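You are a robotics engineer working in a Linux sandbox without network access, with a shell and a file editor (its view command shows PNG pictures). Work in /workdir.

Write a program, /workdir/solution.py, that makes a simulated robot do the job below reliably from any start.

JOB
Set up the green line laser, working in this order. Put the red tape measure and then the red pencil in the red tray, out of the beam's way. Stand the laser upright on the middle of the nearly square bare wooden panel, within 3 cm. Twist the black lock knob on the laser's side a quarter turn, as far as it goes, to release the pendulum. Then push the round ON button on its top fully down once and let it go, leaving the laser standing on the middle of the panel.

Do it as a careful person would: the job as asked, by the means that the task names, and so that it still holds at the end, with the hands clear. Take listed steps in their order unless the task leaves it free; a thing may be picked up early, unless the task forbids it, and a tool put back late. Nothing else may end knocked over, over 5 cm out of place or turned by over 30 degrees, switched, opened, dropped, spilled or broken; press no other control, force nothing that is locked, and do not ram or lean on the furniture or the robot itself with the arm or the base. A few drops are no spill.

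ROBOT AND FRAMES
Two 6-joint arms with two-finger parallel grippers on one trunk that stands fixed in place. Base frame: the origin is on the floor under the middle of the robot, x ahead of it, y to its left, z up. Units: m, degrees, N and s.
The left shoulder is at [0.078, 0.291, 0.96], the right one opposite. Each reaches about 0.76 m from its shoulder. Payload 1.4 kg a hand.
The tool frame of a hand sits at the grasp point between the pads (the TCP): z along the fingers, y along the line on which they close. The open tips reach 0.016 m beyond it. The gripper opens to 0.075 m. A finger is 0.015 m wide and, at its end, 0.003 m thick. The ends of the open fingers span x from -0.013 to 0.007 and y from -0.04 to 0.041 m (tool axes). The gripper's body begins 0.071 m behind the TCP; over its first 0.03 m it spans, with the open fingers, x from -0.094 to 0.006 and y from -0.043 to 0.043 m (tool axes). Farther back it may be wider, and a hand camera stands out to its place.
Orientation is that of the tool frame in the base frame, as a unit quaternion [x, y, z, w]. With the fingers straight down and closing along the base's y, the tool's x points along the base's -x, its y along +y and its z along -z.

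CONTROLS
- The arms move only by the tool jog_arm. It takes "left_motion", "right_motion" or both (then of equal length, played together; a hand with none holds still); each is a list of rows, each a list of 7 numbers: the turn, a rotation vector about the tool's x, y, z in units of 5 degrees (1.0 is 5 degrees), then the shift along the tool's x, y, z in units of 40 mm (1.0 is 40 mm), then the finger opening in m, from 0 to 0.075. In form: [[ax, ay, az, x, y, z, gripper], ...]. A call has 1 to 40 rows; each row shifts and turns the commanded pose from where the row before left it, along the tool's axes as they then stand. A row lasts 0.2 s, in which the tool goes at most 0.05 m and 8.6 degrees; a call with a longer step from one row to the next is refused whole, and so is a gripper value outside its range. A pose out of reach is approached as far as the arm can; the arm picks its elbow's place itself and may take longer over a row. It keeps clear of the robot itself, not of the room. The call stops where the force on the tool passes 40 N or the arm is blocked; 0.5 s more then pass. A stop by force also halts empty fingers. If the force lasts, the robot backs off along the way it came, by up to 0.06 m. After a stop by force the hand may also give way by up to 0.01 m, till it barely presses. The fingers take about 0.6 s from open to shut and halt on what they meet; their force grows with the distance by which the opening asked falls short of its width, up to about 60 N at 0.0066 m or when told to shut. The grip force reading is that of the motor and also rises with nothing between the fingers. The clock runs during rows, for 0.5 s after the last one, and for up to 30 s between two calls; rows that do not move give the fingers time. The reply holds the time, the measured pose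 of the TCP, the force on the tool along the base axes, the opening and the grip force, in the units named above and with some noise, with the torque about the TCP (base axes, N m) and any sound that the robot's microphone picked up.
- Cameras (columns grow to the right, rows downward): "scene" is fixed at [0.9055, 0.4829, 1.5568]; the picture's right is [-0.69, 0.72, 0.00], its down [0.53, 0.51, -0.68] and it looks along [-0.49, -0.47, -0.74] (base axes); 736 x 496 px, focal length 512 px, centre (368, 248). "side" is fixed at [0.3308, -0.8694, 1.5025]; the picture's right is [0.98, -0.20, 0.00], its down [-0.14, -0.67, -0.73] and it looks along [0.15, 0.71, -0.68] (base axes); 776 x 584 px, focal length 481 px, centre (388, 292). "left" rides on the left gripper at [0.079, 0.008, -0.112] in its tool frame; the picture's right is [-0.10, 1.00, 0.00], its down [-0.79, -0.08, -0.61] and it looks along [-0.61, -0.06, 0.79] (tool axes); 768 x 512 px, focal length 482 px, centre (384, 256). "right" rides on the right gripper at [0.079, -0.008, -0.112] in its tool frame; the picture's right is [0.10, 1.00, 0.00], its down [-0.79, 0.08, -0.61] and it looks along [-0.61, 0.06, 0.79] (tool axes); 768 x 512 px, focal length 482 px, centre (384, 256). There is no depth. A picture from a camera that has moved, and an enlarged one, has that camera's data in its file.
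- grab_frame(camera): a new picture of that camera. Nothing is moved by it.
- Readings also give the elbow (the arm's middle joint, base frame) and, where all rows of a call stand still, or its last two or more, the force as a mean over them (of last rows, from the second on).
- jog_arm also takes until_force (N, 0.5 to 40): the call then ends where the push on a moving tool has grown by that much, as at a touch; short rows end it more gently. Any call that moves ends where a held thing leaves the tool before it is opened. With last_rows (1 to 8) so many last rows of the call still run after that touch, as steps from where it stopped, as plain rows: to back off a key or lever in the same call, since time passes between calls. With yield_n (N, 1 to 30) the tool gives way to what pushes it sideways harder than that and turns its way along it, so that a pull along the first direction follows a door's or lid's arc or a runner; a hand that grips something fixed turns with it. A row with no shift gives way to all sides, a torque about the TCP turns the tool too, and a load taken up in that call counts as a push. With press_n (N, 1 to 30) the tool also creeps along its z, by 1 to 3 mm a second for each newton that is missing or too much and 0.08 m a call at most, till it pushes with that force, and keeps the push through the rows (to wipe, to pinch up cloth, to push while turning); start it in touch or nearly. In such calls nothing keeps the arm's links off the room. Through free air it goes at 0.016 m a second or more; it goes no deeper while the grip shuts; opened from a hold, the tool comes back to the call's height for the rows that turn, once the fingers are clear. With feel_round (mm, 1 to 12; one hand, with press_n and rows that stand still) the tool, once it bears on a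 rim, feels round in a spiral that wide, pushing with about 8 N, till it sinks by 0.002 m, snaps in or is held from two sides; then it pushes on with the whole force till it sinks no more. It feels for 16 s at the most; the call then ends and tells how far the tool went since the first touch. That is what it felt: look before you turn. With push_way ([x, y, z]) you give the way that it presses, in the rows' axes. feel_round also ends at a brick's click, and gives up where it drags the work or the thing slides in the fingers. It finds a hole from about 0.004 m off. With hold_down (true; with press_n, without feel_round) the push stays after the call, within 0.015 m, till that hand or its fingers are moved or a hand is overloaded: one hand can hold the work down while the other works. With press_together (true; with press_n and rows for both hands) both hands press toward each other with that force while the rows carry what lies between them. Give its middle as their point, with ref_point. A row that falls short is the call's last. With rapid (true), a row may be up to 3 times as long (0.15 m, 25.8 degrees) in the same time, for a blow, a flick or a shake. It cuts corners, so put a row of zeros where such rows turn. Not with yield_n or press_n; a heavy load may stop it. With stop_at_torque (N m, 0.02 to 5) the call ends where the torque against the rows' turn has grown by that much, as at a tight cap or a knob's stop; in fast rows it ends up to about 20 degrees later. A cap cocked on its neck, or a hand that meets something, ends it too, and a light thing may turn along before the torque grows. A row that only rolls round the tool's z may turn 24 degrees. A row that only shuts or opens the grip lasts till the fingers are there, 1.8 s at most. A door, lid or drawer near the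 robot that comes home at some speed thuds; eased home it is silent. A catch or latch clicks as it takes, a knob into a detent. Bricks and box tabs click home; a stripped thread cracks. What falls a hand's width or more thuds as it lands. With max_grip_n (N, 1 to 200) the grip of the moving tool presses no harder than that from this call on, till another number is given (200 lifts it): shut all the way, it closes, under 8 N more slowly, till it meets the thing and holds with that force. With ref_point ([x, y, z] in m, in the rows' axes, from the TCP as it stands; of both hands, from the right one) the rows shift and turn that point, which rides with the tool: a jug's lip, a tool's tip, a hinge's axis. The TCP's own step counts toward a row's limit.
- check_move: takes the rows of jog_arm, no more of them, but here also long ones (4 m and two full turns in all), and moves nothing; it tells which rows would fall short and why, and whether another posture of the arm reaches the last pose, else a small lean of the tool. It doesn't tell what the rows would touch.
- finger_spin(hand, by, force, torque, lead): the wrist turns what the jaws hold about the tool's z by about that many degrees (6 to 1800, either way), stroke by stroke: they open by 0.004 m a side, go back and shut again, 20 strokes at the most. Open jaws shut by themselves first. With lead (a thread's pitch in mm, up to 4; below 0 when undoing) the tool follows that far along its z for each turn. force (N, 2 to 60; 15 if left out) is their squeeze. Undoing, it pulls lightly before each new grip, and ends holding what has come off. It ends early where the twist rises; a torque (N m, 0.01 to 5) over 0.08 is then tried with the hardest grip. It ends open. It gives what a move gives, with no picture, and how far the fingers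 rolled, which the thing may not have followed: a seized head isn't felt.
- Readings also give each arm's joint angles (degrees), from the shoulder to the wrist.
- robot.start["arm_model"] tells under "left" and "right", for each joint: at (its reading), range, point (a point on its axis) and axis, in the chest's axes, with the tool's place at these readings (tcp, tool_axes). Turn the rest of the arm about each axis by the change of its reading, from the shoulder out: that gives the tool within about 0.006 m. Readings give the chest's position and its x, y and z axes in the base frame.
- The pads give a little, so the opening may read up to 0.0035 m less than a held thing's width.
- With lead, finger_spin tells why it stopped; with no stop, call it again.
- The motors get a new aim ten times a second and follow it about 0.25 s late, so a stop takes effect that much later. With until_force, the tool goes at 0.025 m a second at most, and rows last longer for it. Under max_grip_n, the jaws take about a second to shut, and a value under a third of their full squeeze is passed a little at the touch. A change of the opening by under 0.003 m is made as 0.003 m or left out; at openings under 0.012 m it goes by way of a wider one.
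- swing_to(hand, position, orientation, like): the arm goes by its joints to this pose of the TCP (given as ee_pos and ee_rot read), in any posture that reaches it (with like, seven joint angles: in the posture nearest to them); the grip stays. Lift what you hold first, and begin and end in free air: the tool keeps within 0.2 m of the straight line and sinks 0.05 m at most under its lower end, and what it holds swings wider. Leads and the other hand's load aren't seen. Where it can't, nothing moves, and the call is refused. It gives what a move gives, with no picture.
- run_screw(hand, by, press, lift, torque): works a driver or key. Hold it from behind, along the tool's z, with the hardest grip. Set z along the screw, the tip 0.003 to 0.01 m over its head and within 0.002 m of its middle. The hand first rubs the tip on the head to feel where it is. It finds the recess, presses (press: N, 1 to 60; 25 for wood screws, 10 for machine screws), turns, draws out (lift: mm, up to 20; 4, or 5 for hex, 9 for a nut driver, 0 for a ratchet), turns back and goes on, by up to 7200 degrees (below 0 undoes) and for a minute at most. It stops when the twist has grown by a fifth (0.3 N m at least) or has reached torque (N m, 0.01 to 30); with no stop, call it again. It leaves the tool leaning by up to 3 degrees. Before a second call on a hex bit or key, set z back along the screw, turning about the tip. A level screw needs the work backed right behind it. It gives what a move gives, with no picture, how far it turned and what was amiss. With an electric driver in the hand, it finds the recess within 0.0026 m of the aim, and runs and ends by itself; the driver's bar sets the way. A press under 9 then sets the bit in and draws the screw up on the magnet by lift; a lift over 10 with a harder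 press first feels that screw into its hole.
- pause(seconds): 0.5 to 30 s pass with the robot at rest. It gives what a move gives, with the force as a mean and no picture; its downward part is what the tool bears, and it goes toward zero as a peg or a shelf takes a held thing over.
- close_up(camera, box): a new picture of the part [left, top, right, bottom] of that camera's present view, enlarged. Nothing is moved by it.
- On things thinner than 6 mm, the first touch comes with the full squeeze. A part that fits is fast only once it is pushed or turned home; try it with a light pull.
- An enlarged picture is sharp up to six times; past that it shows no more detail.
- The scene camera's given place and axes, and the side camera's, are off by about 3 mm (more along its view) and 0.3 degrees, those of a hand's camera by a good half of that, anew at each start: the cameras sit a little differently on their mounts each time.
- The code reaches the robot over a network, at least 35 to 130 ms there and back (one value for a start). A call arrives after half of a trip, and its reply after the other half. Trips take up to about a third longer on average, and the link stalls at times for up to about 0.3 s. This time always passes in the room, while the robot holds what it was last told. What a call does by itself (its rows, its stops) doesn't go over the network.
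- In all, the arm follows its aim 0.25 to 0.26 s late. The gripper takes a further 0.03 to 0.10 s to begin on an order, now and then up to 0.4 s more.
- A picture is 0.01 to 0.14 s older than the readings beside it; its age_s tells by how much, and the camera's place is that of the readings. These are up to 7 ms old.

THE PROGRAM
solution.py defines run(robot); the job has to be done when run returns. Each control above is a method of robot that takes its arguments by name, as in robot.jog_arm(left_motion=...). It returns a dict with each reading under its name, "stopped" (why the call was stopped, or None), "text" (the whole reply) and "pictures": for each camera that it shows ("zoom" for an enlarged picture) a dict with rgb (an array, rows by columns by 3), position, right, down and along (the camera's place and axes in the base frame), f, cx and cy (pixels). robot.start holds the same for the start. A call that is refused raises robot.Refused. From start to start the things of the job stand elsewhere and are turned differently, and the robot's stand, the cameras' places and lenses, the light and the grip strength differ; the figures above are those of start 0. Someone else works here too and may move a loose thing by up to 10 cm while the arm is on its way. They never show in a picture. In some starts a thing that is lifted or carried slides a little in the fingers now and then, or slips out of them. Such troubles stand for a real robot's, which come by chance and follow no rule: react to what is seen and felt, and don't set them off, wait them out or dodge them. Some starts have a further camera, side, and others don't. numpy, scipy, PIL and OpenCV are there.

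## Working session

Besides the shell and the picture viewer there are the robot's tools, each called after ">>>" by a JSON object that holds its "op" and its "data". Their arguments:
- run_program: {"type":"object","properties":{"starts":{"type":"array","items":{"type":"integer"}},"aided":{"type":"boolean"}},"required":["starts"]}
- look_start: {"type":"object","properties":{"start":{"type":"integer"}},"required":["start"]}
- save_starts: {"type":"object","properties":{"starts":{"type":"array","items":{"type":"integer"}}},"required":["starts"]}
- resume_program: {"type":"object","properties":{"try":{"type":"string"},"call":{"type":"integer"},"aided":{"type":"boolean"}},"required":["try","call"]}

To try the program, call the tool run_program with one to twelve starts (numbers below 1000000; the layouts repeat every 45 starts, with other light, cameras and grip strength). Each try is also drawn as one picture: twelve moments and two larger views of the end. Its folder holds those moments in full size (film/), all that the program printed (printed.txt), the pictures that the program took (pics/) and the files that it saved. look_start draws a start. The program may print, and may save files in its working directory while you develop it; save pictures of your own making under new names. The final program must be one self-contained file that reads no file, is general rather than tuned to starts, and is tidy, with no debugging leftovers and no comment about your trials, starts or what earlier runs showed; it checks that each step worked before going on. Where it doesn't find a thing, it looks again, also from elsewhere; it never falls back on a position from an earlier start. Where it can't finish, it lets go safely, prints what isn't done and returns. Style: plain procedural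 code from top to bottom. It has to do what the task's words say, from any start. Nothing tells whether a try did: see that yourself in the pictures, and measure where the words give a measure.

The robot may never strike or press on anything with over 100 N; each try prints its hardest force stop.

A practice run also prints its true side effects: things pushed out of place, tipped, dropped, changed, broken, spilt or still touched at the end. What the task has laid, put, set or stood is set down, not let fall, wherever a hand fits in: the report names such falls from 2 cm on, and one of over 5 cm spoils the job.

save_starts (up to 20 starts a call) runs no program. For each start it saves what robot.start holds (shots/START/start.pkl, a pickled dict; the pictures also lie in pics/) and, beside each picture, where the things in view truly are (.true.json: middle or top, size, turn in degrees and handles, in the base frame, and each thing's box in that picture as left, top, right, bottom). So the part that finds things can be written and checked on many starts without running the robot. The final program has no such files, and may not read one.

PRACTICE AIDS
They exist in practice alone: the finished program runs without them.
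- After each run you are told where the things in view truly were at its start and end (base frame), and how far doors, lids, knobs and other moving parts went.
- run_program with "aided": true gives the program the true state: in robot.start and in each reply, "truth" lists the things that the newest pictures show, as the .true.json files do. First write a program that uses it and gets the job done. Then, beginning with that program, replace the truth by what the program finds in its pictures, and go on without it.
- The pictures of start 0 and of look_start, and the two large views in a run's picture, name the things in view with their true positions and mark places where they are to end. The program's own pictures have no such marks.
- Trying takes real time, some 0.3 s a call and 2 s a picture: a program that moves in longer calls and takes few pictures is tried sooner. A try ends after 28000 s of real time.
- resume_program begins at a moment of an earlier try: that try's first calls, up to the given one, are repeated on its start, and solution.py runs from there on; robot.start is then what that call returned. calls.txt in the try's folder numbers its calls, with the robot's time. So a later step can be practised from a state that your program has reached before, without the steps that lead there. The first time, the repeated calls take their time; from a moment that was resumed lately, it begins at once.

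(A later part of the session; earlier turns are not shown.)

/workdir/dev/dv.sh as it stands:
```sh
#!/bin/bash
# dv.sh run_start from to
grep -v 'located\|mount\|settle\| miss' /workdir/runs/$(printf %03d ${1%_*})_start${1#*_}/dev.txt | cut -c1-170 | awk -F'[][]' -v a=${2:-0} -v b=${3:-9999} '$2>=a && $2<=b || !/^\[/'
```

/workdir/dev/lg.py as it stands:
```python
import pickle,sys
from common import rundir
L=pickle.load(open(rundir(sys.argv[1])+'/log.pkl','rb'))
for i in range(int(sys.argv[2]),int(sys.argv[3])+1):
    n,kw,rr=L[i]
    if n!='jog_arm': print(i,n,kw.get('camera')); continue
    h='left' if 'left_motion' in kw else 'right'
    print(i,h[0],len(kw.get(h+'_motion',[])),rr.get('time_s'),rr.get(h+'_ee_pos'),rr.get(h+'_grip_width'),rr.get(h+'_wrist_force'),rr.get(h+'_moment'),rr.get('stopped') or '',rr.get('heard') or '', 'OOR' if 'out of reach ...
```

>>> {"op": "run_program", "data": {"starts": [166,324,342,333,334,335,336,337,338,339,351,352]}}

```text
start 166: the program ran to its end; ended at 319 s after 237 calls; force stops 0; side effects: none; picture: runs/030_start166/film.png
truly, at the start (base frame, m): tape measure middle [0.556, -0.231, 0.737], turned 108.0 degrees; coffee pod tray middle [0.52, -0.4, 0.745], turned 180.0 degrees; carpenter's pencil middle [0.483, -0.143, 0.724], turned 176.0 degrees; line laser middle [0.598, 0.302, 0.77], turned 158.0 degrees; bare wood panel middle [0.524, 0.026, 0.729], turned 106.0 degrees; laser pendulum lock middle [0.619, 0.352, 0.778], turned to 0.0 degrees (shut 0.0, open 90.0); line laser power button middle [0.592, 0.288, 0.822], slid to -0.0 (shut 0.0, open 0.004); cordless orbital sander switch middle [0.69, 0.16, 0.786], turned to -0.0 degrees (shut 0.0, open 50.0)
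truly, at the end (base frame, m): tape measure middle [0.583, -0.379, 0.741], turned 104.0 degrees; coffee pod tray middle [0.523, -0.398, 0.745], turned 180.0 degrees; carpenter's pencil middle [0.496, -0.393, 0.728], turned 135.0 degrees; line laser middle [0.526, 0.025, 0.788], turned -68.0 degrees; bare wood panel middle [0.524, 0.026, 0.729], turned 106.0 degrees; laser pendulum lock middle [0.476, 0.005, 0.796], turned to 90.0 degrees (shut 0.0, open 90.0); line laser power button middle [0.54, 0.031, 0.84], slid to -0.0 (shut 0.0, open 0.004)
truly, parts that move: laser pendulum lock turns from 0 (shut) to 90 (open) degrees: 0 at the start, 0 to 90 on the way, 90 at the end; line laser power button slides from 0 (shut) to 4 (open) mm: -0 at the start, -0 to 4 on the way, -0 at the end; cordless orbital sander switch turns from 0 (shut) to 50 (open) degrees: -0 at the start, -0 to -0 on the way, -0 at the end; cordless orbital sander dust fan turns from 0 (shut) to 360 (open) degrees: 0 at the start, 0 to 0 on the way, 0 at the end; drywall screw slides from 0 (shut) to 21 (open) mm: 0 at the start, 0 to 21 on the way, 0 at the end; battery pack test button slides from 0 (shut) to 4 (open) mm: -0 at the start, -0 to -0 on the way, -0 at the end; battery pack release latch turns from 0 (shut) to 14 (open) degrees: -0 at the start, -0 to -0 on the way, -0 at the end; cordless drill driver trigger slides from 0 (shut) to 8 (open) mm: -0 at the start, -0 to -0 on the way, -0 at the end

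start 324: the program ran to its end; ended at 331 s after 252 calls; force stops 0; side effects: none; picture: runs/030_start324/film.png
truly, at the start (base frame, m): tape measure middle [0.414, -0.284, 0.737], turned 72.0 degrees; coffee pod tray middle [0.468, -0.53, 0.745], turned -82.0 degrees; carpenter's pencil middle [0.535, -0.265, 0.724], turned 54.0 degrees; line laser middle [0.53, 0.275, 0.77], turned 132.0 degrees; bare wood panel middle [0.538, -0.054, 0.729], turned -6.0 degrees; laser pendulum lock middle [0.57, 0.311, 0.778], turned to 0.0 degrees (shut 0.0, open 90.0); line laser power button middle [0.519, 0.265, 0.822], slid to -0.0 (shut 0.0, open 0.004)
truly, at the end (base frame, m): tape measure middle [0.514, -0.561, 0.741], turned 83.0 degrees; coffee pod tray middle [0.468, -0.53, 0.745], turned -82.0 degrees; carpenter's pencil middle [0.438, -0.542, 0.728], turned -82.0 degrees; line laser middle [0.537, -0.056, 0.788], turned -120.0 degrees; bare wood panel middle [0.538, -0.054, 0.729], turned -6.0 degrees; laser pendulum lock middle [0.49, -0.029, 0.796], turned to 90.0 degrees (shut 0.0, open 90.0); line laser power button middle [0.55, -0.064, 0.84], slid to -0.0 (shut 0.0, open 0.004)
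truly, parts that move: laser pendulum lock turns from 0 (shut) to 90 (open) degrees: 0 at the start, 0 to 90 on the way, 90 at the end; line laser power button slides from 0 (shut) to 4 (open) mm: -0 at the start, -0 to 4 on the way, -0 at the end; cordless orbital sander switch turns from 0 (shut) to 50 (open) degrees: -0 at the start, -0 to -0 on the way, -0 at the end; cordless orbital sander dust fan turns from 0 (shut) to 360 (open) degrees: 0 at the start, 0 to 0 on the way, 0 at the end; drywall screw slides from 0 (shut) to 21 (open) mm: 0 at the start, 0 to 21 on the way, 21 at the end; battery pack test button slides from 0 (shut) to 4 (open) mm: -0 at the start, -0 to -0 on the way, -0 at the end; battery pack release latch turns from 0 (shut) to 14 (open) degrees: -0 at the start, -0 to -0 on the way, -0 at the end; cordless drill driver trigger slides from 0 (shut) to 8 (open) mm: -0 at the start, -0 to -0 on the way, -0 at the end

start 342: the program ran to its end; ended at 286 s after 201 calls; force stops 0; side effects: pod tray was pushed out of place; picture: runs/030_start342/film.png
truly, at the start (base frame, m): tape measure middle [0.184, -0.464, 0.737], turned 78.0 degrees; coffee pod tray middle [0.03, -0.629, 0.745], turned 146.0 degrees; carpenter's pencil middle [0.245, -0.422, 0.724], turned 131.0 degrees; line laser middle [0.427, -0.12, 0.77], turned -22.0 degrees; bare wood panel middle [0.292, -0.303, 0.729], turned 45.0 degrees; laser pendulum lock middle [0.407, -0.171, 0.778], turned to 0.0 degrees (shut 0.0, open 90.0); line laser power button middle [0.433, -0.106, 0.822], slid to -0.0 (shut 0.0, open 0.004); drywall screw middle [0.435, -0.52, 0.78], slid to 0.0 (shut 0.0, open 0.021); drywall screw middle [0.378, -0.576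, 0.78], slid to 0.0 (shut 0.0, open 0.021); drywall screw middle [0.322, -0.633, 0.78], slid to 0.0 (shut 0.0, open 0.021); cordless orbital sander switch middle [0.566, -0.34, 0.786], turned to -0.0 degrees (shut 0.0, open 50.0); plasterboard screw sample middle [0.41, -0.608, 0.748], turned -135.0 degrees; drywall screw middle [0.499, -0.583, 0.759], slid to 0.021 (shut 0.0, open 0.021); battery pack test button middle [0.632, -0.448, 0.816], slid to -0.0 (shut 0.0, open 0.004); cordless orbital sander middle [0.623, -0.397, 0.779], turned -135.0 degrees; battery pack release latch middle [0.229, -0.693, 0.75], turned to -0.0 degrees (shut 0.0, open 14.0)
truly, at the end (base frame, m): tape measure middle [0.021, -0.689, 0.741], turned 70.0 degrees; coffee pod tray middle [-0.026, -0.71, 0.745], turned 163.0 degrees; carpenter's pencil middle [-0.039, -0.672, 0.752], turned 145.0 degrees; line laser middle [0.293, -0.303, 0.788], turned 165.0 degrees; bare wood panel middle [0.292, -0.303, 0.729], turned 45.0 degrees; laser pendulum lock middle [0.307, -0.251, 0.796], turned to 90.0 degrees (shut 0.0, open 90.0); line laser power button middle [0.289, -0.318, 0.84], slid to -0.0 (shut 0.0, open 0.004); drywall screw middle [0.435, -0.52, 0.78], slid to 0.0 (shut 0.0, open 0.021); drywall screw middle [0.378, -0.576, 0.78], slid to 0.0 (shut 0.0, open 0.021); drywall screw middle [0.322, -0.633, 0.78], slid to 0.0 (shut 0.0, open 0.021); plasterboard screw sample middle [0.41, -0.608, 0.748], turned -135.0 degrees; cordless orbital sander switch middle [0.566, -0.34, 0.786], turned to -0.0 degrees (shut 0.0, open 50.0); drywall screw middle [0.499, -0.583, 0.759], slid to 0.021 (shut 0.0, open 0.021); battery pack release latch middle [0.229, -0.693, 0.75], turned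 to -0.0 degrees (shut 0.0, open 14.0); drywall screw middle [0.385, -0.697, 0.759], slid to 0.021 (shut 0.0, open 0.021); battery pack test button middle [0.632, -0.448, 0.816], slid to -0.0 (shut 0.0, open 0.004)
truly, parts that move: laser pendulum lock turns from 0 (shut) to 90 (open) degrees: 0 at the start, 0 to 90 on the way, 90 at the end; line laser power button slides from 0 (shut) to 4 (open) mm: -0 at the start, -0 to 4 on the way, -0 at the end; drywall screw slides from 0 (shut) to 21 (open) mm: 0 at the start, 0 to 21 on the way, 21 at the end; cordless orbital sander switch turns from 0 (shut) to 50 (open) degrees: -0 at the start, -0 to -0 on the way, -0 at the end; battery pack test button slides from 0 (shut) to 4 (open) mm: -0 at the start, -0 to -0 on the way, -0 at the end; battery pack release latch turns from 0 (shut) to 14 (open) degrees: -0 at the start, -0 to -0 on the way, -0 at the end; cordless drill driver trigger slides from 0 (shut) to 8 (open) mm: -0 at the start, -0 to -0 on the way, -0 at the end; cordless orbital sander dust fan turns from 0 (shut) to 360 (open) degrees: 0 at the start, 0 to 0 on the way, 0 at the end

start 333: the program ran to its end; ended at 274 s after 210 calls; force stops 0; side effects: none; picture: runs/030_start333/film.png
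truly, at the start (base frame, m): tape measure middle [0.534, -0.189, 0.737], turned -4.0 degrees; coffee pod tray middle [0.459, -0.399, 0.745], turned 14.0 degrees; carpenter's pencil middle [0.405, -0.149, 0.724], turned 34.0 degrees; line laser middle [0.393, 0.342, 0.77], turned 167.0 degrees; bare wood panel middle [0.441, 0.047, 0.729], turned 102.0 degrees; laser pendulum lock middle [0.405, 0.395, 0.778], turned to 0.0 degrees (shut 0.0, open 90.0); line laser power button middle [0.39, 0.327, 0.822], slid to -0.0 (shut 0.0, open 0.004); cordless orbital sander switch middle [0.64, 0.21, 0.786], turned to -0.0 degrees (shut 0.0, open 50.0); battery pack test button middle [0.634, -0.36, 0.738], slid to -0.0 (shut 0.0, open 0.004); battery pack middle [0.656, -0.33, 0.75], turned -90.0 degrees; battery pack release latch middle [0.652, -0.279, 0.75], turned to -0.0 degrees (shut 0.0, open 14.0)
truly, at the end (base frame, m): tape measure middle [0.532, -0.41, 0.741], turned 3.0 degrees; coffee pod tray middle [0.462, -0.403, 0.745], turned 15.0 degrees; carpenter's pencil middle [0.46, -0.368, 0.728], turned 29.0 degrees; line laser middle [0.442, 0.048, 0.788], turned -54.0 degrees; bare wood panel middle [0.441, 0.047, 0.729], turned 102.0 degrees; laser pendulum lock middle [0.398, 0.016, 0.796], turned to 90.0 degrees (shut 0.0, open 90.0); line laser power button middle [0.454, 0.057, 0.84], slid to -0.0 (shut 0.0, open 0.004)
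truly, parts that move: laser pendulum lock turns from 0 (shut) to 90 (open) degrees: 0 at the start, 0 to 90 on the way, 90 at the end; line laser power button slides from 0 (shut) to 4 (open) mm: -0 at the start, -0 to 4 on the way, -0 at the end; cordless orbital sander switch turns from 0 (shut) to 50 (open) degrees: -0 at the start, -0 to -0 on the way, -0 at the end; battery pack test button slides from 0 (shut) to 4 (open) mm: -0 at the start, -0 to -0 on the way, -0 at the end; battery pack release latch turns from 0 (shut) to 14 (open) degrees: -0 at the start, -0 to -0 on the way, -0 at the end; cordless orbital sander dust fan turns from 0 (shut) to 360 (open) degrees: 0 at the start, 0 to 0 on the way, 0 at the end; drywall screw slides from 0 (shut) to 21 (open) mm: 0 at the start, 0 to 21 on the way, 21 at the end; cordless drill driver trigger slides from 0 (shut) to 8 (open) mm: -0 at the start, -0 to -0 on the way, -0 at the end

start 334: the program ran to its end; ended at 274 s after 207 calls; force stops 0; side effects: none; picture: runs/030_start334/film.png
truly, at the start (base frame, m): tape measure middle [0.596, -0.206, 0.737], turned 39.0 degrees; coffee pod tray middle [0.523, -0.383, 0.745], turned 177.0 degrees; carpenter's pencil middle [0.467, -0.123, 0.724], turned 88.0 degrees; line laser middle [0.597, 0.201, 0.77], turned -75.0 degrees; bare wood panel middle [0.599, -0.017, 0.729], turned 94.0 degrees; laser pendulum lock middle [0.545, 0.187, 0.778], turned to 0.0 degrees (shut 0.0, open 90.0); line laser power button middle [0.612, 0.205, 0.822], slid to -0.0 (shut 0.0, open 0.004)
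truly, at the end (base frame, m): tape measure middle [0.588, -0.405, 0.741], turned 57.0 degrees; coffee pod tray middle [0.522, -0.383, 0.745], turned 177.0 degrees; carpenter's pencil middle [0.508, -0.374, 0.728], turned 42.0 degrees; line laser middle [0.602, -0.013, 0.788], turned -129.0 degrees; bare wood panel middle [0.599, -0.017, 0.729], turned 94.0 degrees; laser pendulum lock middle [0.559, 0.02, 0.796], turned to 90.0 degrees (shut 0.0, open 90.0); line laser power button middle [0.613, -0.023, 0.84], slid to -0.0 (shut 0.0, open 0.004)
truly, parts that move: laser pendulum lock turns from 0 (shut) to 90 (open) degrees: 0 at the start, 0 to 90 on the way, 90 at the end; line laser power button slides from 0 (shut) to 4 (open) mm: -0 at the start, -0 to 4 on the way, -0 at the end; cordless orbital sander switch turns from 0 (shut) to 50 (open) degrees: -0 at the start, -0 to -0 on the way, -0 at the end; cordless orbital sander dust fan turns from 0 (shut) to 360 (open) degrees: 0 at the start, 0 to 0 on the way, 0 at the end; drywall screw slides from 0 (shut) to 21 (open) mm: 0 at the start, 0 to 21 on the way, 21 at the end; battery pack test button slides from 0 (shut) to 4 (open) mm: -0 at the start, -0 to -0 on the way, -0 at the end; battery pack release latch turns from 0 (shut) to 14 (open) degrees: -0 at the start, -0 to -0 on the way, -0 at the end; cordless drill driver trigger slides from 0 (shut) to 8 (open) mm: -0 at the start, -0 to -0 on the way, -0 at the end

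start 335: the program ran to its end; ended at 250 s after 189 calls; force stops 0; side effects: none; picture: runs/030_start335/film.png
truly, at the start (base frame, m): tape measure middle [0.562, -0.219, 0.737], turned 82.0 degrees; coffee pod tray middle [0.551, -0.485, 0.745], turned 101.0 degrees; carpenter's pencil middle [0.467, -0.226, 0.724], turned -81.0 degrees; line laser middle [0.659, 0.135, 0.77], turned -52.0 degrees; bare wood panel middle [0.59, -0.04, 0.729], turned 180.0 degrees; laser pendulum lock middle [0.616, 0.101, 0.778], turned to 0.0 degrees (shut 0.0, open 90.0); line laser power button middle [0.671, 0.144, 0.822], slid to -0.0 (shut 0.0, open 0.004)
truly, at the end (base frame, m): tape measure middle [0.528, -0.527, 0.741], turned 87.0 degrees; coffee pod tray middle [0.551, -0.485, 0.745], turned 101.0 degrees; carpenter's pencil middle [0.574, -0.469, 0.728], turned -49.0 degrees; line laser middle [0.59, -0.04, 0.788], turned -116.0 degrees; bare wood panel middle [0.59, -0.04, 0.729], turned 180.0 degrees; laser pendulum lock middle [0.541, -0.016, 0.796], turned to 90.0 degrees (shut 0.0, open 90.0); line laser power button middle [0.603, -0.046, 0.84], slid to -0.0 (shut 0.0, open 0.004)
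truly, parts that move: laser pendulum lock turns from 0 (shut) to 90 (open) degrees: 0 at the start, 0 to 90 on the way, 90 at the end; line laser power button slides from 0 (shut) to 4 (open) mm: -0 at the start, -0 to 4 on the way, -0 at the end; cordless orbital sander switch turns from 0 (shut) to 50 (open) degrees: -0 at the start, -0 to -0 on the way, -0 at the end; cordless orbital sander dust fan turns from 0 (shut) to 360 (open) degrees: 0 at the start, 0 to 0 on the way, 0 at the end; battery pack test button slides from 0 (shut) to 4 (open) mm: -0 at the start, -0 to -0 on the way, -0 at the end; drywall screw slides from 0 (shut) to 21 (open) mm: 0 at the start, 0 to 21 on the way, 21 at the end; battery pack release latch turns from 0 (shut) to 14 (open) degrees: -0 at the start, -0 to -0 on the way, -0 at the end; cordless drill driver trigger slides from 0 (shut) to 8 (open) mm: -0 at the start, -0 to -0 on the way, -0 at the end

start 336: the program ran to its end; ended at 260 s after 204 calls; force stops 0; side effects: none; picture: runs/030_start336/film.png
truly, at the start (base frame, m): tape measure middle [0.394, -0.222, 0.737], turned 101.0 degrees; coffee pod tray middle [0.465, -0.446, 0.745], turned -164.0 degrees; carpenter's pencil middle [0.508, -0.126, 0.724], turned 11.0 degrees; line laser middle [0.399, 0.247, 0.77], turned 169.0 degrees; bare wood panel middle [0.476, 0.035, 0.729], turned -96.0 degrees; laser pendulum lock middle [0.41, 0.3, 0.778], turned to 0.0 degrees (shut 0.0, open 90.0); line laser power button middle [0.396, 0.232, 0.822], slid to -0.0 (shut 0.0, open 0.004); cordless orbital sander switch middle [0.64, 0.16, 0.786], turned to -0.0 degrees (shut 0.0, open 50.0)
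truly, at the end (base frame, m): tape measure middle [0.497, -0.405, 0.741], turned 33.0 degrees; coffee pod tray middle [0.466, -0.45, 0.745], turned -163.0 degrees; carpenter's pencil middle [0.482, -0.479, 0.728], turned 16.0 degrees; line laser middle [0.477, 0.035, 0.788], turned -122.0 degrees; bare wood panel middle [0.476, 0.035, 0.729], turned -96.0 degrees; laser pendulum lock middle [0.431, 0.064, 0.796], turned to 90.0 degrees (shut 0.0, open 90.0); line laser power button middle [0.49, 0.027, 0.84], slid to -0.0 (shut 0.0, open 0.004)
truly, parts that move: laser pendulum lock turns from 0 (shut) to 90 (open) degrees: 0 at the start, 0 to 90 on the way, 90 at the end; line laser power button slides from 0 (shut) to 4 (open) mm: -0 at the start, -0 to 4 on the way, -0 at the end; cordless orbital sander switch turns from 0 (shut) to 50 (open) degrees: -0 at the start, -0 to -0 on the way, -0 at the end; cordless orbital sander dust fan turns from 0 (shut) to 360 (open) degrees: 0 at the start, 0 to 0 on the way, 0 at the end; drywall screw slides from 0 (shut) to 21 (open) mm: 0 at the start, 0 to 21 on the way, 0 at the end; battery pack test button slides from 0 (shut) to 4 (open) mm: -0 at the start, -0 to -0 on the way, -0 at the end; battery pack release latch turns from 0 (shut) to 14 (open) degrees: -0 at the start, -0 to -0 on the way, -0 at the end; cordless drill driver trigger slides from 0 (shut) to 8 (open) mm: -0 at the start, -0 to -0 on the way, -0 at the end

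start 337: the program ran to its end; ended at 265 s after 194 calls; force stops 0; side effects: none; picture: runs/030_start337/film.png
truly, at the start (base frame, m): tape measure middle [0.566, -0.176, 0.737], turned 52.0 degrees; coffee pod tray middle [0.56, -0.437, 0.745], turned -98.0 degrees; carpenter's pencil middle [0.568, -0.09, 0.724], turned -180.0 degrees; line laser middle [0.483, 0.24, 0.77], turned -69.0 degrees; bare wood panel middle [0.54, 0.04, 0.729], turned 78.0 degrees; laser pendulum lock middle [0.432, 0.221, 0.778], turned to 0.0 degrees (shut 0.0, open 90.0); line laser power button middle [0.497, 0.245, 0.822], slid to -0.0 (shut 0.0, open 0.004)
truly, at the end (base frame, m): tape measure middle [0.537, -0.388, 0.741], turned 97.0 degrees; coffee pod tray middle [0.56, -0.437, 0.745], turned -98.0 degrees; carpenter's pencil middle [0.55, -0.465, 0.728], turned -144.0 degrees; line laser middle [0.539, 0.044, 0.788], turned -121.0 degrees; bare wood panel middle [0.54, 0.04, 0.729], turned 78.0 degrees; laser pendulum lock middle [0.492, 0.071, 0.796], turned to 90.0 degrees (shut 0.0, open 90.0); line laser power button middle [0.552, 0.036, 0.84], slid to -0.0 (shut 0.0, open 0.004)
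truly, parts that move: laser pendulum lock turns from 0 (shut) to 90 (open) degrees: 0 at the start, 0 to 90 on the way, 90 at the end; line laser power button slides from 0 (shut) to 4 (open) mm: -0 at the start, -0 to 4 on the way, -0 at the end; cordless orbital sander switch turns from 0 (shut) to 50 (open) degrees: -0 at the start, -0 to -0 on the way, -0 at the end; drywall screw slides from 0 (shut) to 21 (open) mm: 0 at the start, 0 to 21 on the way, 21 at the end; cordless orbital sander dust fan turns from 0 (shut) to 360 (open) degrees: 0 at the start, 0 to 0 on the way, 0 at the end; battery pack test button slides from 0 (shut) to 4 (open) mm: -0 at the start, -0 to -0 on the way, -0 at the end; battery pack release latch turns from 0 (shut) to 14 (open) degrees: -0 at the start, -0 to -0 on the way, -0 at the end; cordless drill driver trigger slides from 0 (shut) to 8 (open) mm: -0 at the start, -0 to -0 on the way, -0 at the end

start 338: the program ran to its end; ended at 257 s after 201 calls; force stops 0; side effects: none; picture: runs/030_start338/film.png
truly, at the start (base frame, m): tape measure middle [0.518, -0.325, 0.737], turned -104.0 degrees; coffee pod tray middle [0.508, -0.552, 0.745], turned -154.0 degrees; carpenter's pencil middle [0.526, -0.2, 0.724], turned 178.0 degrees; line laser middle [0.46, 0.212, 0.77], turned -29.0 degrees; bare wood panel middle [0.456, -0.041, 0.729], turned -1.0 degrees; laser pendulum lock middle [0.434, 0.164, 0.778], turned to 0.0 degrees (shut 0.0, open 90.0); line laser power button middle [0.467, 0.225, 0.822], slid to -0.0 (shut 0.0, open 0.004)
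truly, at the end (base frame, m): tape measure middle [0.526, -0.505, 0.741], turned -139.0 degrees; coffee pod tray middle [0.508, -0.553, 0.745], turned -154.0 degrees; carpenter's pencil middle [0.488, -0.579, 0.728], turned 175.0 degrees; line laser middle [0.454, -0.038, 0.788], turned -60.0 degrees; bare wood panel middle [0.456, -0.041, 0.729], turned -1.0 degrees; laser pendulum lock middle [0.407, -0.065, 0.796], turned to 89.9 degrees (shut 0.0, open 90.0); line laser power button middle [0.467, -0.03, 0.84], slid to -0.0 (shut 0.0, open 0.004)
truly, parts that move: laser pendulum lock turns from 0 (shut) to 90 (open) degrees: 0 at the start, 0 to 90 on the way, 89.9 at the end; line laser power button slides from 0 (shut) to 4 (open) mm: -0 at the start, -0 to 4 on the way, -0 at the end; cordless orbital sander switch turns from 0 (shut) to 50 (open) degrees: -0 at the start, -0 to -0 on the way, -0 at the end; cordless orbital sander dust fan turns from 0 (shut) to 360 (open) degrees: 0 at the start, 0 to 0 on the way, 0 at the end; drywall screw slides from 0 (shut) to 21 (open) mm: 0 at the start, 0 to 21 on the way, 21 at the end; battery pack test button slides from 0 (shut) to 4 (open) mm: -0 at the start, -0 to -0 on the way, -0 at the end; battery pack release latch turns from 0 (shut) to 14 (open) degrees: -0 at the start, -0 to -0 on the way, -0 at the end; cordless drill driver trigger slides from 0 (shut) to 8 (open) mm: -0 at the start, -0 to -0 on the way, -0 at the end

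start 339: the program ran to its end; ended at 246 s after 192 calls; force stops 0; side effects: none; picture: runs/030_start339/film.png
truly, at the start (base frame, m): tape measure middle [0.577, -0.168, 0.737], turned 32.0 degrees; coffee pod tray middle [0.494, -0.425, 0.745], turned -52.0 degrees; carpenter's pencil middle [0.452, -0.028, 0.724], turned -10.0 degrees; line laser middle [0.437, 0.394, 0.77], turned 70.0 degrees; bare wood panel middle [0.497, 0.131, 0.729], turned -81.0 degrees; laser pendulum lock middle [0.488, 0.375, 0.778], turned to 0.0 degrees (shut 0.0, open 90.0); line laser power button middle [0.423, 0.399, 0.822], slid to -0.0 (shut 0.0, open 0.004); cordless orbital sander switch middle [0.69, 0.26, 0.786], turned to -0.0 degrees (shut 0.0, open 50.0)
truly, at the end (base frame, m): tape measure middle [0.549, -0.435, 0.741], turned 24.0 degrees; coffee pod tray middle [0.493, -0.426, 0.745], turned -52.0 degrees; carpenter's pencil middle [0.465, -0.462, 0.728], turned -68.0 degrees; line laser middle [0.502, 0.129, 0.788], turned -32.0 degrees; bare wood panel middle [0.497, 0.131, 0.729], turned -81.0 degrees; laser pendulum lock middle [0.473, 0.084, 0.796], turned to 90.0 degrees (shut 0.0, open 90.0); line laser power button middle [0.51, 0.142, 0.84], slid to -0.0 (shut 0.0, open 0.004)
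truly, parts that move: laser pendulum lock turns from 0 (shut) to 90 (open) degrees: 0 at the start, 0 to 90 on the way, 90 at the end; line laser power button slides from 0 (shut) to 4 (open) mm: -0 at the start, -0 to 4 on the way, -0 at the end; cordless orbital sander switch turns from 0 (shut) to 50 (open) degrees: -0 at the start, -0 to -0 on the way, -0 at the end; cordless orbital sander dust fan turns from 0 (shut) to 360 (open) degrees: 0 at the start, 0 to 0 on the way, 0 at the end; drywall screw slides from 0 (shut) to 21 (open) mm: 0 at the start, 0 to 21 on the way, 21 at the end; battery pack test button slides from 0 (shut) to 4 (open) mm: -0 at the start, -0 to -0 on the way, -0 at the end; battery pack release latch turns from 0 (shut) to 14 (open) degrees: -0 at the start, -0 to -0 on the way, -0 at the end; cordless drill driver trigger slides from 0 (shut) to 8 (open) mm: -0 at the start, -0 to -0 on the way, -0 at the end

start 351: the program ran to its end; ended at 300 s after 228 calls; force stops 0; side effects: none; picture: runs/030_start351/film.png
truly, at the start (base frame, m): tape measure middle [0.444, -0.217, 0.737], turned 25.0 degrees; coffee pod tray middle [0.541, -0.434, 0.745], turned -75.0 degrees; carpenter's pencil middle [0.605, -0.168, 0.724], turned -72.0 degrees; line laser middle [0.433, 0.36, 0.77], turned 153.0 degrees; bare wood panel middle [0.531, 0.052, 0.729], turned -7.0 degrees; laser pendulum lock middle [0.458, 0.408, 0.778], turned to 0.0 degrees (shut 0.0, open 90.0); line laser power button middle [0.426, 0.346, 0.822], slid to -0.0 (shut 0.0, open 0.004)
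truly, at the end (base frame, m): tape measure middle [0.522, -0.481, 0.741], turned 1.0 degrees; coffee pod tray middle [0.541, -0.434, 0.745], turned -75.0 degrees; carpenter's pencil middle [0.573, -0.434, 0.728], turned -75.0 degrees; line laser middle [0.53, 0.051, 0.788], turned -53.0 degrees; bare wood panel middle [0.531, 0.052, 0.729], turned -7.0 degrees; laser pendulum lock middle [0.487, 0.018, 0.796], turned to 90.0 degrees (shut 0.0, open 90.0); line laser power button middle [0.542, 0.06, 0.84], slid to -0.0 (shut 0.0, open 0.004)
truly, parts that move: laser pendulum lock turns from 0 (shut) to 90 (open) degrees: 0 at the start, 0 to 90 on the way, 90 at the end; line laser power button slides from 0 (shut) to 4 (open) mm: -0 at the start, -0 to 4 on the way, -0 at the end; cordless orbital sander switch turns from 0 (shut) to 50 (open) degrees: -0 at the start, -0 to -0 on the way, -0 at the end; cordless orbital sander dust fan turns from 0 (shut) to 360 (open) degrees: 0 at the start, 0 to 0 on the way, 0 at the end; drywall screw slides from 0 (shut) to 21 (open) mm: 0 at the start, 0 to 21 on the way, 0 at the end; battery pack test button slides from 0 (shut) to 4 (open) mm: -0 at the start, -0 to -0 on the way, -0 at the end; battery pack release latch turns from 0 (shut) to 14 (open) degrees: -0 at the start, -0 to -0 on the way, -0 at the end; cordless drill driver trigger slides from 0 (shut) to 8 (open) mm: -0 at the start, -0 to -0 on the way, -0 at the end

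start 352: the program ran to its end; ended at 292 s after 224 calls; force stops 0; side effects: none; picture: runs/030_start352/film.png
truly, at the start (base frame, m): tape measure middle [0.517, -0.134, 0.737], turned 41.0 degrees; coffee pod tray middle [0.548, -0.436, 0.745], turned -92.0 degrees; carpenter's pencil middle [0.618, -0.192, 0.724], turned 86.0 degrees; line laser middle [0.654, 0.264, 0.77], turned -55.0 degrees; bare wood panel middle [0.519, 0.075, 0.729], turned -83.0 degrees; laser pendulum lock middle [0.61, 0.233, 0.778], turned to 0.0 degrees (shut 0.0, open 90.0); line laser power button middle [0.666, 0.273, 0.822], slid to -0.0 (shut 0.0, open 0.004)
truly, at the end (base frame, m): tape measure middle [0.588, -0.395, 0.741], turned 13.0 degrees; coffee pod tray middle [0.547, -0.436, 0.745], turned -92.0 degrees; carpenter's pencil middle [0.508, -0.425, 0.728], turned 73.0 degrees; line laser middle [0.519, 0.079, 0.788], turned -68.0 degrees; bare wood panel middle [0.519, 0.075, 0.729], turned -83.0 degrees; laser pendulum lock middle [0.468, 0.059, 0.796], turned to 90.0 degrees (shut 0.0, open 90.0); line laser power button middle [0.532, 0.085, 0.84], slid to -0.0 (shut 0.0, open 0.004)
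truly, parts that move: laser pendulum lock turns from 0 (shut) to 90 (open) degrees: 0 at the start, 0 to 90 on the way, 90 at the end; line laser power button slides from 0 (shut) to 4 (open) mm: -0 at the start, -0 to 4 on the way, -0 at the end; cordless orbital sander switch turns from 0 (shut) to 50 (open) degrees: -0 at the start, -0 to -0 on the way, -0 at the end; cordless orbital sander dust fan turns from 0 (shut) to 360 (open) degrees: 0 at the start, 0 to 0 on the way, 0 at the end; drywall screw slides from 0 (shut) to 21 (open) mm: 0 at the start, 0 to 21 on the way, 0 at the end; battery pack test button slides from 0 (shut) to 4 (open) mm: -0 at the start, -0 to -0 on the way, -0 at the end; battery pack release latch turns from 0 (shut) to 14 (open) degrees: -0 at the start, -0 to -0 on the way, -0 at the end; cordless drill driver trigger slides from 0 (shut) to 8 (open) mm: -0 at the start, -0 to -0 on the way, -0 at the end
```

```bash
cd /workdir/dev && export OMP_NUM_THREADS=1 && python an.py 30; ./dv.sh 30_342 0 115; python lg.py 30_342 42 105
```

```text
== 030_start166
   [16] confirm pencil f634 0.7 [ 0.9 0.7 0. -0.1] [ 0.4881 -0.1492] 0.72 -3.9
   [49] confirm tape f482 0.0 [-0. 0. 0. 0.] [ 0.5524 -0.2422] 0.72 -72.6
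   [51] failure noted
   [53] confirm tape f3367 0.0 [ 0. -0. 0. 0.] [ 0.5524 -0.2422] 0.72 -72.6
   [78] confirm tape f482 0.8 [-2.4 0.1 -0.7 -1. ] [ 0.5751 -0.3909] 0.7261 -76.4
   [148] hold 0.79 [ 0.1 -1.8 -4.8 -2. 0. 0.4] 0.0697
   side tar1.3/0.7 tar0.9/0.3 per0.7/0.4 r1.00 c290 lal3.9/0.6 c5 lar1.0/0.6 c6 twr0.2 -45 45 c5 prl1.0 pT/-3.5 p1/-4.0 c5
== 030_start324
   [68] miss [ 4.5 6.9 -3.3 0.9 0.3 0. ] 97
   [82] width pencil 0.0108 [-2.9 -2.1 -1.9]
   [153] confirm panel f1757 0.57 [-15.1 -3.8 0. 18.4] [ 0.5406 -0.0488] 0.7146 -6.5
   [180] hold 0.98 [-0.4 2.9 3. 0.7 0.2 0.4] 0.0698
   [211] miss [ 4.5 1.9 -1.6 0.3 -0.2 0.3] 48
   side tar0.3/0.2 per1.2/0.5 r1.00 c326 lal3.7/0.9 c4 lar1.0/0.6 c4 twl0.0 -45 44 c3 prr1.0 pT/-2.7 p1/-3.0 c4
== 030_start333
   [72] confirm pencil f482 0.0 [-0. -0. 0. 0.] [ 0.3968 -0.15 ] 0.72 34.3
   [72] confirm pencil f482 0.0 [ 0. -0. 0. 0.] [ 0.3225 -0.2007] 0.72 34.3
   [72] confirm pencil f482 0.0 [ 0. -0. 0. 0.] [ 0.3555 -0.1781] 0.72 34.3
   [72] confirm pencil f482 0.0 [-0. -0. 0. 0.] [ 0.4381 -0.1218] 0.72 34.3
   [72] confirm pencil f482 0.0 [-0. -0. 0. 0.] [ 0.4712 -0.0993] 0.72 34.3
   [74] failure noted
   [76] confirm pencil f2282 0.0 [0. 0. 0. 0.] [ 0.3968 -0.15 ] 0.72 34.3
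   tar0.7/0.1 per0.7/0.5 per1.0/0.7 r1.00 c300 lal2.1/0.5 c5 twr0.6 -45 45 c5 prl0.2 pT/-3.3 p1/-3.5 c5
== 030_start334
   [86] width pencil 0.0107 [-1.5 -4.1 0. ]
   [107] confirm laser f482 0.18 [-27.2 41.7 0.2 5.2] [0.5768 0.241 ] 0.7207 -69.7
   [109] failure noted
   [112] confirm laser f2907 0.18 [-12.5 14.8 -0.3 5.7] [0.5914 0.2141] 0.7201 -69.2
   [179] turned [-2.5 -5. 5. -1.1 -0.2 -0.4] 0.0078 [-3.6, 2.1, 4.6] [-0.12, 0.52, -0.16]
   tar1.0/0.5 per0.8/0.4 r1.00 c216 lal0.5/0.4 c285 lal0.9/0.7 c4 twl0.0 -45 45 c3 prr2.6 pT/-3.7 p1/-4.2 c3
== 030_start335
   side tar0.2/0.1 per1.6/0.6 r1.00 c187 lal2.0/1.7 c3 twl0.0 -45 45 c1 prr2.3 pT/-4.7 p1/-4.5 c1
== 030_start336
   [75] confirm pencil f482 0.0 [0. 0. 0. 0.] [ 0.5059 -0.1341] 0.72 11.3
   [75] confirm pencil f482 0.0 [0. 0. 0. 0.] [ 0.4177 -0.1517] 0.72 11.3
   [75] confirm pencil f482 0.0 [0. 0. 0. 0.] [ 0.4569 -0.1439] 0.72 11.3
   [75] confirm pencil f482 0.0 [-0. -0. 0. 0.] [ 0.5549 -0.1243] 0.72 11.3
   [75] confirm pencil f482 0.0 [-0. 0. 0. 0.] [ 0.5942 -0.1165] 0.72 11.3
   [77] failure noted
   [79] confirm pencil f2726 0.0 [0. 0. 0. 0.] [ 0.5059 -0.1341] 0.72 11.3
   [181] confirm laser f482 0.6 [-0.4 -3.1 0.8 -1.3] [0.4792 0.0275] 0.7398 -121.9
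   tar0.9/0.2 per0.9/0.2 per1.0/0.5 r1.00 c225 lal0.9/0.3 c3 twl0.3 -44 45 c4 prl0.6 pT/-2.8 p1/-3.2 c4
== 030_start337
   side tar0.6/0.5 per1.2/0.9 r1.00 c208 lal0.3/0.1 c5 twl0.1 -45 45 c5 prl1.5 pT/-2.1 p1/-3.5 c5
== 030_start338
   [48] confirm tape f482 0.0 [ 0. -0. 0. 0.] [ 0.5114 -0.3249] 0.72 75.3
   [50] failure noted
   [52] confirm tape f2908 0.0 [0. 0. 0. 0.] [ 0.5114 -0.3249] 0.72 75.3
   [160] miss [ 5.9 -4.1 0.8 0.1 -0.1 0.7] 29
   tar0.8/0.3 tar0.8/0.3 per1.0/0.4 r1.00 c250 lal1.4/0.4 c2 twr0.9 -45 45 c2 prr0.4 pT/-2.7 p1/-3.0 c1
== 030_start339
   tar0.7/0.4 per0.9/0.4 r1.00 c269 lal1.2/0.2 c3 twr0.5 -45 45 c6 prl0.3 pT/-2.9 p1/-3.2 c5
== 030_start342
   [87] confirm tray f1656 0.83 [-56.6 -81.6 0. 16.8] [-0.0313 -0.7152] 0.7246 -17.1
   [91] MOVED tray
   [99] down [-1.4 -2.6 36.3 -0.3 0.5 -0.9] [1.7, 8.2, 35.1] 0.0105
   [105] miss [ 4. -0.2 -8.5 2. -0.2 0.2] 26
   [122] hold 0.51 [ 1. 4.8 3. 3.3 -0.4 0.3] 0.0697
   [164] miss [ 7.1 -6.7 -4.3 -0.1 0. -0.3] 23
   [167] miss [ 2.2 -3.6 -2.8 0.2 -0.4 0.6] 25
   side tar3.2/2.5 per2.6/1.3 r0.96 c229 lar3.5/0.3 c2 twl1.7 -45 45 c3 prr0.0 pT/-4.2 p1/-4.6 c2
== 030_start351
   [68] shove pencil 0.7 0 30
   [81] shoved [3. 1.9 2.6] [4.6, 0.6, -1.3]
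   [85] confirm pencil f2879 0.0 [0. 0. 0. 0.] [ 0.6091 -0.1581] 0.72 107.4
   tar0.4/0.3 per4.8/2.6 per1.2/0.5 r1.00 c322 lal3.5/0.6 c2 twr0.2 -45 45 c2 prl1.0 pT/-3.7 p1/-4.1 c3
== 030_start352
   [45] confirm tape f482 0.0 [0. 0. 0. 0.] [ 0.5174 -0.1363] 0.72 40.2
   [47] failure noted
   [49] confirm tape f2044 0.0 [ 0. -0. 0. 0.] [ 0.5174 -0.1363] 0.72 40.2
   [70] confirm tray f1492 0.36 [-0.2 -1.5 0.3 -0.3] [ 0.5251 -0.4617] 0.7178 -2.6
   [79] confirm pencil f2044 0.49 [-0. 0.3 0. 0. ] [ 0.62 -0.2002] 0.72 86.1
   [82] shove pencil 0.6 0 30
   [94] shoved [6.5 0.1 2.2] [5.5, 0.4, -1.2]
   [98] confirm pencil f2044 0.0 [ 0. -0. 0. 0.] [ 0.6203 -0.2017] 0.72 85.9
   [119] confirm tray f1156 0.32 [-1.5 -0.8 -0.1 -0. ] [ 0.5471 -0.4998] 0.7269 87.4
   [164] hold 0.98 [ 1.4 0.7 -5.2 0.8 -1.4 -0.2] 0.0699
   tar0.6/0.4 tar0.7/0.5 per4.5/2.8 per1.5/0.3 r1.00 c229 lal0.5/0.4 c2 twr0.1 -45 45 c1 prl0.7 pT/-0.2 p1/-0.6 c1
[4] confirm tray f1650 0.94 [-1.8 -0.3 -1.7 -0.2] [ 0.0252 -0.6337] 0.7238 -33.7
[6] confirm panel f1498 0.97 [-2.   0.2 -2.7  0.1] [ 0.29   -0.3061] 0.7244 45.1
[8] confirm laser f2515 0.94 [ 1.  -0.2  1.3  0.1] [ 0.4283 -0.1232] 0.7242 -21.8
[10] confirm tape f3202 1.0 [-1.1 -0.2 -1.2 77. ] [ 0.1817 -0.4707] 0.7284 77.5
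[12] confirm pencil f3221 1.0 [ 2.3  0.1  1.2 -0.1] [ 0.2492 -0.4311] 0.72 131.7
[14] confirm tray f639 0.89 [-0.1 -0.3  0.   0. ] [ 0.0251 -0.634 ] 0.7228 -33.7
[14] confirm tray f744 0.94 [ 7.1  4.6  0.  -0.2] [ 0.0322 -0.6291] 0.7183 -33.9
[14] confirm panel f639 0.97 [-0.1 -0.3  0.  -0.2] [ 0.2899 -0.3065] 0.7227 44.9
[14] confirm panel f744 0.7 [ 7.8  3.2  0.  -0.3] [ 0.2978 -0.303 ] 0.7182 44.8
[14] confirm laser f639 1.0 [-2.1  0.5 -3.1  0. ] [ 0.4262 -0.1227] 0.7211 -21.7
[14] confirm laser f744 0.88 [ 1.4 -0.7 -4.4 -0.4] [ 0.4297 -0.1239] 0.7197 -22.1
[14] confirm tape f639 1.0 [-0.   0.   0.  -0.5] [ 0.1817 -0.4706] 0.7212 77.0
[14] confirm tape f744 1.0 [4.7 0.5 0.  0.2] [ 0.1864 -0.4701] 0.7211 77.7
[14] confirm pencil f639 0.98 [-1.3 -0.   0.   0. ] [ 0.248  -0.4312] 0.72 131.7
[14] confirm pencil f744 0.99 [ 3.1  2.5  0.  -0.5] [ 0.2523 -0.4286] 0.72 131.2
[14] align [[-7.0, -5.0, 0.0], [-8.0, -3.0, 0.0], [-4.0, 1.0, 0.0], [-5.0, -1.0, 0.0], [-4.0, -3.0, 0.0]]
[44] confirm tray f1656 0.58 [-0.   0.1  0.  -0. ] [ 0.0252 -0.6336] 0.7239 -33.7
[45] confirm tape f3202 1.0 [-0.  0.  0. -0.] [ 0.1817 -0.4707] 0.7283 77.5
[45] plan tape right 3.2 2.5 -24 [ 0.077 -0.628  0.724]
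[48] confirm tape f482 1.0 [-0.6  0.   0.  -0.1] [ 0.1811 -0.4707] 0.7234 77.4
[51] confirm tape f482 1.0 [-0.4 -0.2  0.   0.7] [ 0.1808 -0.4709] 0.7228 78.1
[54] confirm tape f482 1.0 [-0.3  0.   0.  -0.1] [ 0.1805 -0.4709] 0.7225 78.0
[56] width tape 0.0694 [ 1.  -0.3 -0.4]
[59] confirm tray f1656 0.73 [ 0.1  0.1  0.  -0.1] [ 0.0252 -0.6335] 0.724 -33.8
[61] carried 0.0694 [-0.6 -1.1  4.2]
[64] down [-0.  -1.6  5.5 -0.4  0.1 -0. ] [-1.0, 1.6, 6.2] 0.0694
[65] relaxed [-0.3 -1.3  5.9 -0.1  0.1 -0.1] [-1.3, 0.3, 4.2]
[69] confirm tape f482 1.0 [-1.6 -1.5 -5.9 11.1] [ 0.0748 -0.6312] 0.7327 52.2
[70] confirm tray f1656 0.73 [ 0.1  0.1  0.  -0.1] [ 0.0253 -0.6336] 0.7241 -33.8
[71] confirm pencil f3221 1.0 [-0.1  0.   0.  -0.2] [ 0.2492 -0.4311] 0.72 131.4
[71] plan pencil right 2.6 1.3 0 [ 0.007 -0.661  0.724]
[74] confirm pencil f482 1.0 [0.1 0.  0.  0. ] [ 0.2493 -0.4311] 0.72 131.5
[77] confirm pencil f482 1.0 [-0.7 -0.4  0.  -0.2] [ 0.2486 -0.4315] 0.72 131.3
[80] confirm pencil f482 1.0 [-0.1 -0.1  0.   0.1] [ 0.2485 -0.4316] 0.72 131.3
[84] width pencil 0.0109 [-2.4  0.3 -0.5]
[87] confirm tray f1656 0.83 [-56.6 -81.6   0.   16.8] [-0.0313 -0.7152] 0.7246 -17.1
[89] confirm tray f1866 0.82 [-5.8 -3.  -4.6  0.1] [-0.0313 -0.7152] 0.7248 -17.0
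[91] confirm tray f1226 0.61 [ 1.  -0.6  1.1  0.1] [-0.0289 -0.7119] 0.7181 -17.3
[91] MOVED tray
[95] confirm tray f1881 0.85 [-0.3 -0.4  0.   0.3] [-0.0316 -0.7155] 0.7247 -16.7
[97] carried 0.0109 [-2.9 -2.  -0.2]
[99] down [-1.4 -2.6 36.3 -0.3  0.5 -0.9] [1.7, 8.2, 35.1] 0.0105
[100] relaxed [-0.9 -6.  44.3 -1.2  0.4 -1.3] [0.9, -0.1, 6.2]
[105] ridge 0.9635754
[107] confirm panel f1507 0.92 [ 0. -0.  0. -0.] [ 0.29   -0.3061] 0.7243 45.1
[108] confirm laser f2496 0.95 [-0.1 -0.  -0.1 -0.1] [ 0.4282 -0.1232] 0.7241 -21.8
[108] off centre 0.2293
[108] plan laser right 3.5 0.3 -173 [ 0.29  -0.306  0.738]
[111] confirm laser f482 0.87 [-3.   3.3 -4.9 -0.1] [ 0.4252 -0.1199] 0.7191 -21.9
[114] confirm laser f482 0.87 [-0.2 -0.1  0.4 -0.4] [ 0.425 -0.12 ] 0.7196 -22.3
42 r 1 50.4 [0.342, -0.6054, 0.9252] 0.0751 [-2.9, 2.1, -1.0] [-0.04, -0.06, -0.06]   
43 grab_frame right
44 close_up scene
45 close_up scene
46 r 22 58.4 [0.1744, -0.4898, 0.872] 0.0751 [0.9, -2.8, 0.8] [0.02, 0.02, 0.04]   
47 r 1 59.2 [0.1744, -0.4897, 0.8721] 0.0751 [0.8, -2.0, 0.0] [0.01, 0.0, 0.06]   
48 grab_frame right
49 r 6 61.8 [0.1797, -0.4763, 0.7928] 0.0751 [-0.5, 0.2, 2.4] [0.04, 0.07, 0.06]   
50 r 1 62.6 [0.1797, -0.4761, 0.7929] 0.0751 [-1.1, -0.6, 1.4] [-0.01, 0.05, 0.09]   
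51 grab_frame right
52 r 1 64.3 [0.1807, -0.4763, 0.7783] 0.0751 [0.0, -1.1, 1.3] [-0.01, 0.05, 0.0]   
53 r 1 65.2 [0.1807, -0.4762, 0.7784] 0.0751 [-1.2, -0.3, 1.6] [0.02, 0.03, 0.01]   
54 grab_frame right
55 r 9 68.2 [0.1822, -0.4716, 0.7426] 0.0751 [-1.2, -0.5, 2.5] [0.06, 0.01, 0.07]   
56 r 4 69.9 [0.1822, -0.4712, 0.7425] 0.0694 [-2.0, 1.7, 3.0] [-0.1, 0.0, 0.02]   
57 r 12 72.9 [0.1829, -0.4756, 0.8228] 0.0694 [0.5, -0.1, -3.4] [0.03, -0.06, -0.05]   
58 r 24 78.4 [0.0764, -0.6293, 0.8176] 0.0694 [0.9, 3.9, -0.6] [-0.06, -0.02, 0.06]   
59 close_up scene
60 grab_frame scene
61 grab_frame side
62 r 1 80.2 [0.0779, -0.6295, 0.8209] 0.0694 [0.0, -1.2, -4.3] [-0.08, -0.06, 0.03]   
63 r 10 82.8 [0.0756, -0.6301, 0.7594] 0.0694 [-0.1, -0.8, -0.8] [0.03, -0.07, 0.02]   
64 r 6 84.7 [0.0771, -0.6316, 0.7511] 0.0694 [-1.0, 1.6, 6.2] [-0.13, 0.05, 0.03]   
65 r 2 85.7 [0.0768, -0.6313, 0.7515] 0.0694 [-1.3, 0.3, 4.2] [-0.13, 0.05, 0.0]   
66 r 4 87.6 [0.0765, -0.6309, 0.7521] 0.0751 [-0.2, -0.7, 0.5] [0.02, -0.02, 0.0]   
67 r 8 89.8 [0.0785, -0.633, 0.8117] 0.0751 [0.3, -0.1, -2.3] [-0.06, -0.02, -0.02]   
68 r 1 90.7 [0.0785, -0.633, 0.8117] 0.0751 [-0.4, 0.4, -2.7] [-0.04, 0.03, 0.02]   
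69 grab_frame right
70 close_up scene
71 close_up scene
72 r 18 96.8 [0.2663, -0.4499, 0.8708] 0.0751 [-2.3, 0.1, 1.0] [0.01, 0.04, -0.01]   
73 r 1 97.7 [0.2662, -0.4498, 0.8708] 0.0751 [-1.1, 0.6, 1.0] [0.02, 0.06, -0.02]   
74 grab_frame right
75 r 7 100.6 [0.2819, -0.4634, 0.7712] 0.0751 [-0.1, 1.5, 2.4] [0.01, 0.06, -0.02]   
76 r 1 101.5 [0.2818, -0.4635, 0.7712] 0.0751 [-0.5, 0.4, 1.7] [0.02, 0.08, -0.03]   
77 grab_frame right
78 r 2 103.2 [0.2815, -0.4668, 0.7552] 0.0751 [1.2, 1.1, 2.3] [0.01, 0.08, -0.06]   
79 r 1 104.0 [0.2815, -0.4668, 0.7552] 0.0751 [0.5, 0.6, 1.7] [-0.01, 0.09, -0.05]   
80 grab_frame right
81 r 4 106.4 [0.2795, -0.4662, 0.7545] 0.0343 [-0.2, 2.3, 1.0] [-0.01, 0.0, -0.01]   
82 r 4 107.8 [0.2854, -0.4718, 0.738] 0.0343 [-2.2, 1.8, 2.3] [0.1, 0.0, -0.03]   
83 r 1 109.0 [0.2854, -0.4711, 0.7374] 0.0343 [-1.5, -0.7, 5.2] [0.09, -0.12, 0.11]   
84 r 4 110.8 [0.2851, -0.4714, 0.7374] 0.0109 [0.2, -0.9, 4.6] [0.05, 0.05, 0.01]   
85 r 12 113.9 [0.2839, -0.4691, 0.8167] 0.0109 [-1.5, -0.6, -1.9] [0.02, -0.12, 0.0]   
86 r 24 119.3 [0.0473, -0.6867, 0.8159] 0.0109 [1.8, 7.6, 2.5] [0.12, 0.01, -0.18]   
87 close_up scene
88 grab_frame scene
89 close_up scene
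90 grab_frame side
91 close_up side
92 r 2 121.7 [0.0374, -0.7057, 0.8168] 0.0109 [1.1, 4.3, 1.0] [0.17, -0.01, -0.15]   
93 r 1 122.6 [0.04, -0.704, 0.8174] 0.0109 [0.1, -1.0, -1.4] [0.01, 0.13, -0.01]   
94 r 24 128.1 [0.0239, -0.7148, 0.818] 0.0109 [-0.1, -0.3, -0.6] [0.03, 0.01, 0.01]   
95 close_up scene
96 grab_frame scene
97 grab_frame side
98 r 10 131.6 [0.0226, -0.7142, 0.7836] 0.0105 [-0.3, 6.9, 16.8] [0.16, -0.03, 0.07]   
99 r 12 134.7 [0.0212, -0.7143, 0.7775] 0.0105 [1.7, 8.2, 35.1] [0.2, -0.27, 0.08]   
100 r 15 138.3 [0.0217, -0.7177, 0.7856] 0.0105 [0.9, -0.1, 6.2] [0.12, -0.03, -0.07]   
101 r 4 140.3 [0.0224, -0.7177, 0.7864] 0.0337 [0.6, -0.1, 0.6] [0.04, -0.01, -0.02]   
102 r 10 143.0 [0.0205, -0.7156, 0.8367] 0.0337 [1.0, -0.7, -3.7] [-0.08, -0.02, -0.03]   
103 r 4 144.6 [0.0202, -0.7157, 0.8369] 0.0745 [1.3, -1.2, -2.1] [-0.05, 0.0, -0.03]   
104 r 1 145.4 [0.0201, -0.7158, 0.8369] 0.0745 [0.9, -1.4, -2.2] [-0.03, -0.02, -0.01]   
105 grab_frame right
```

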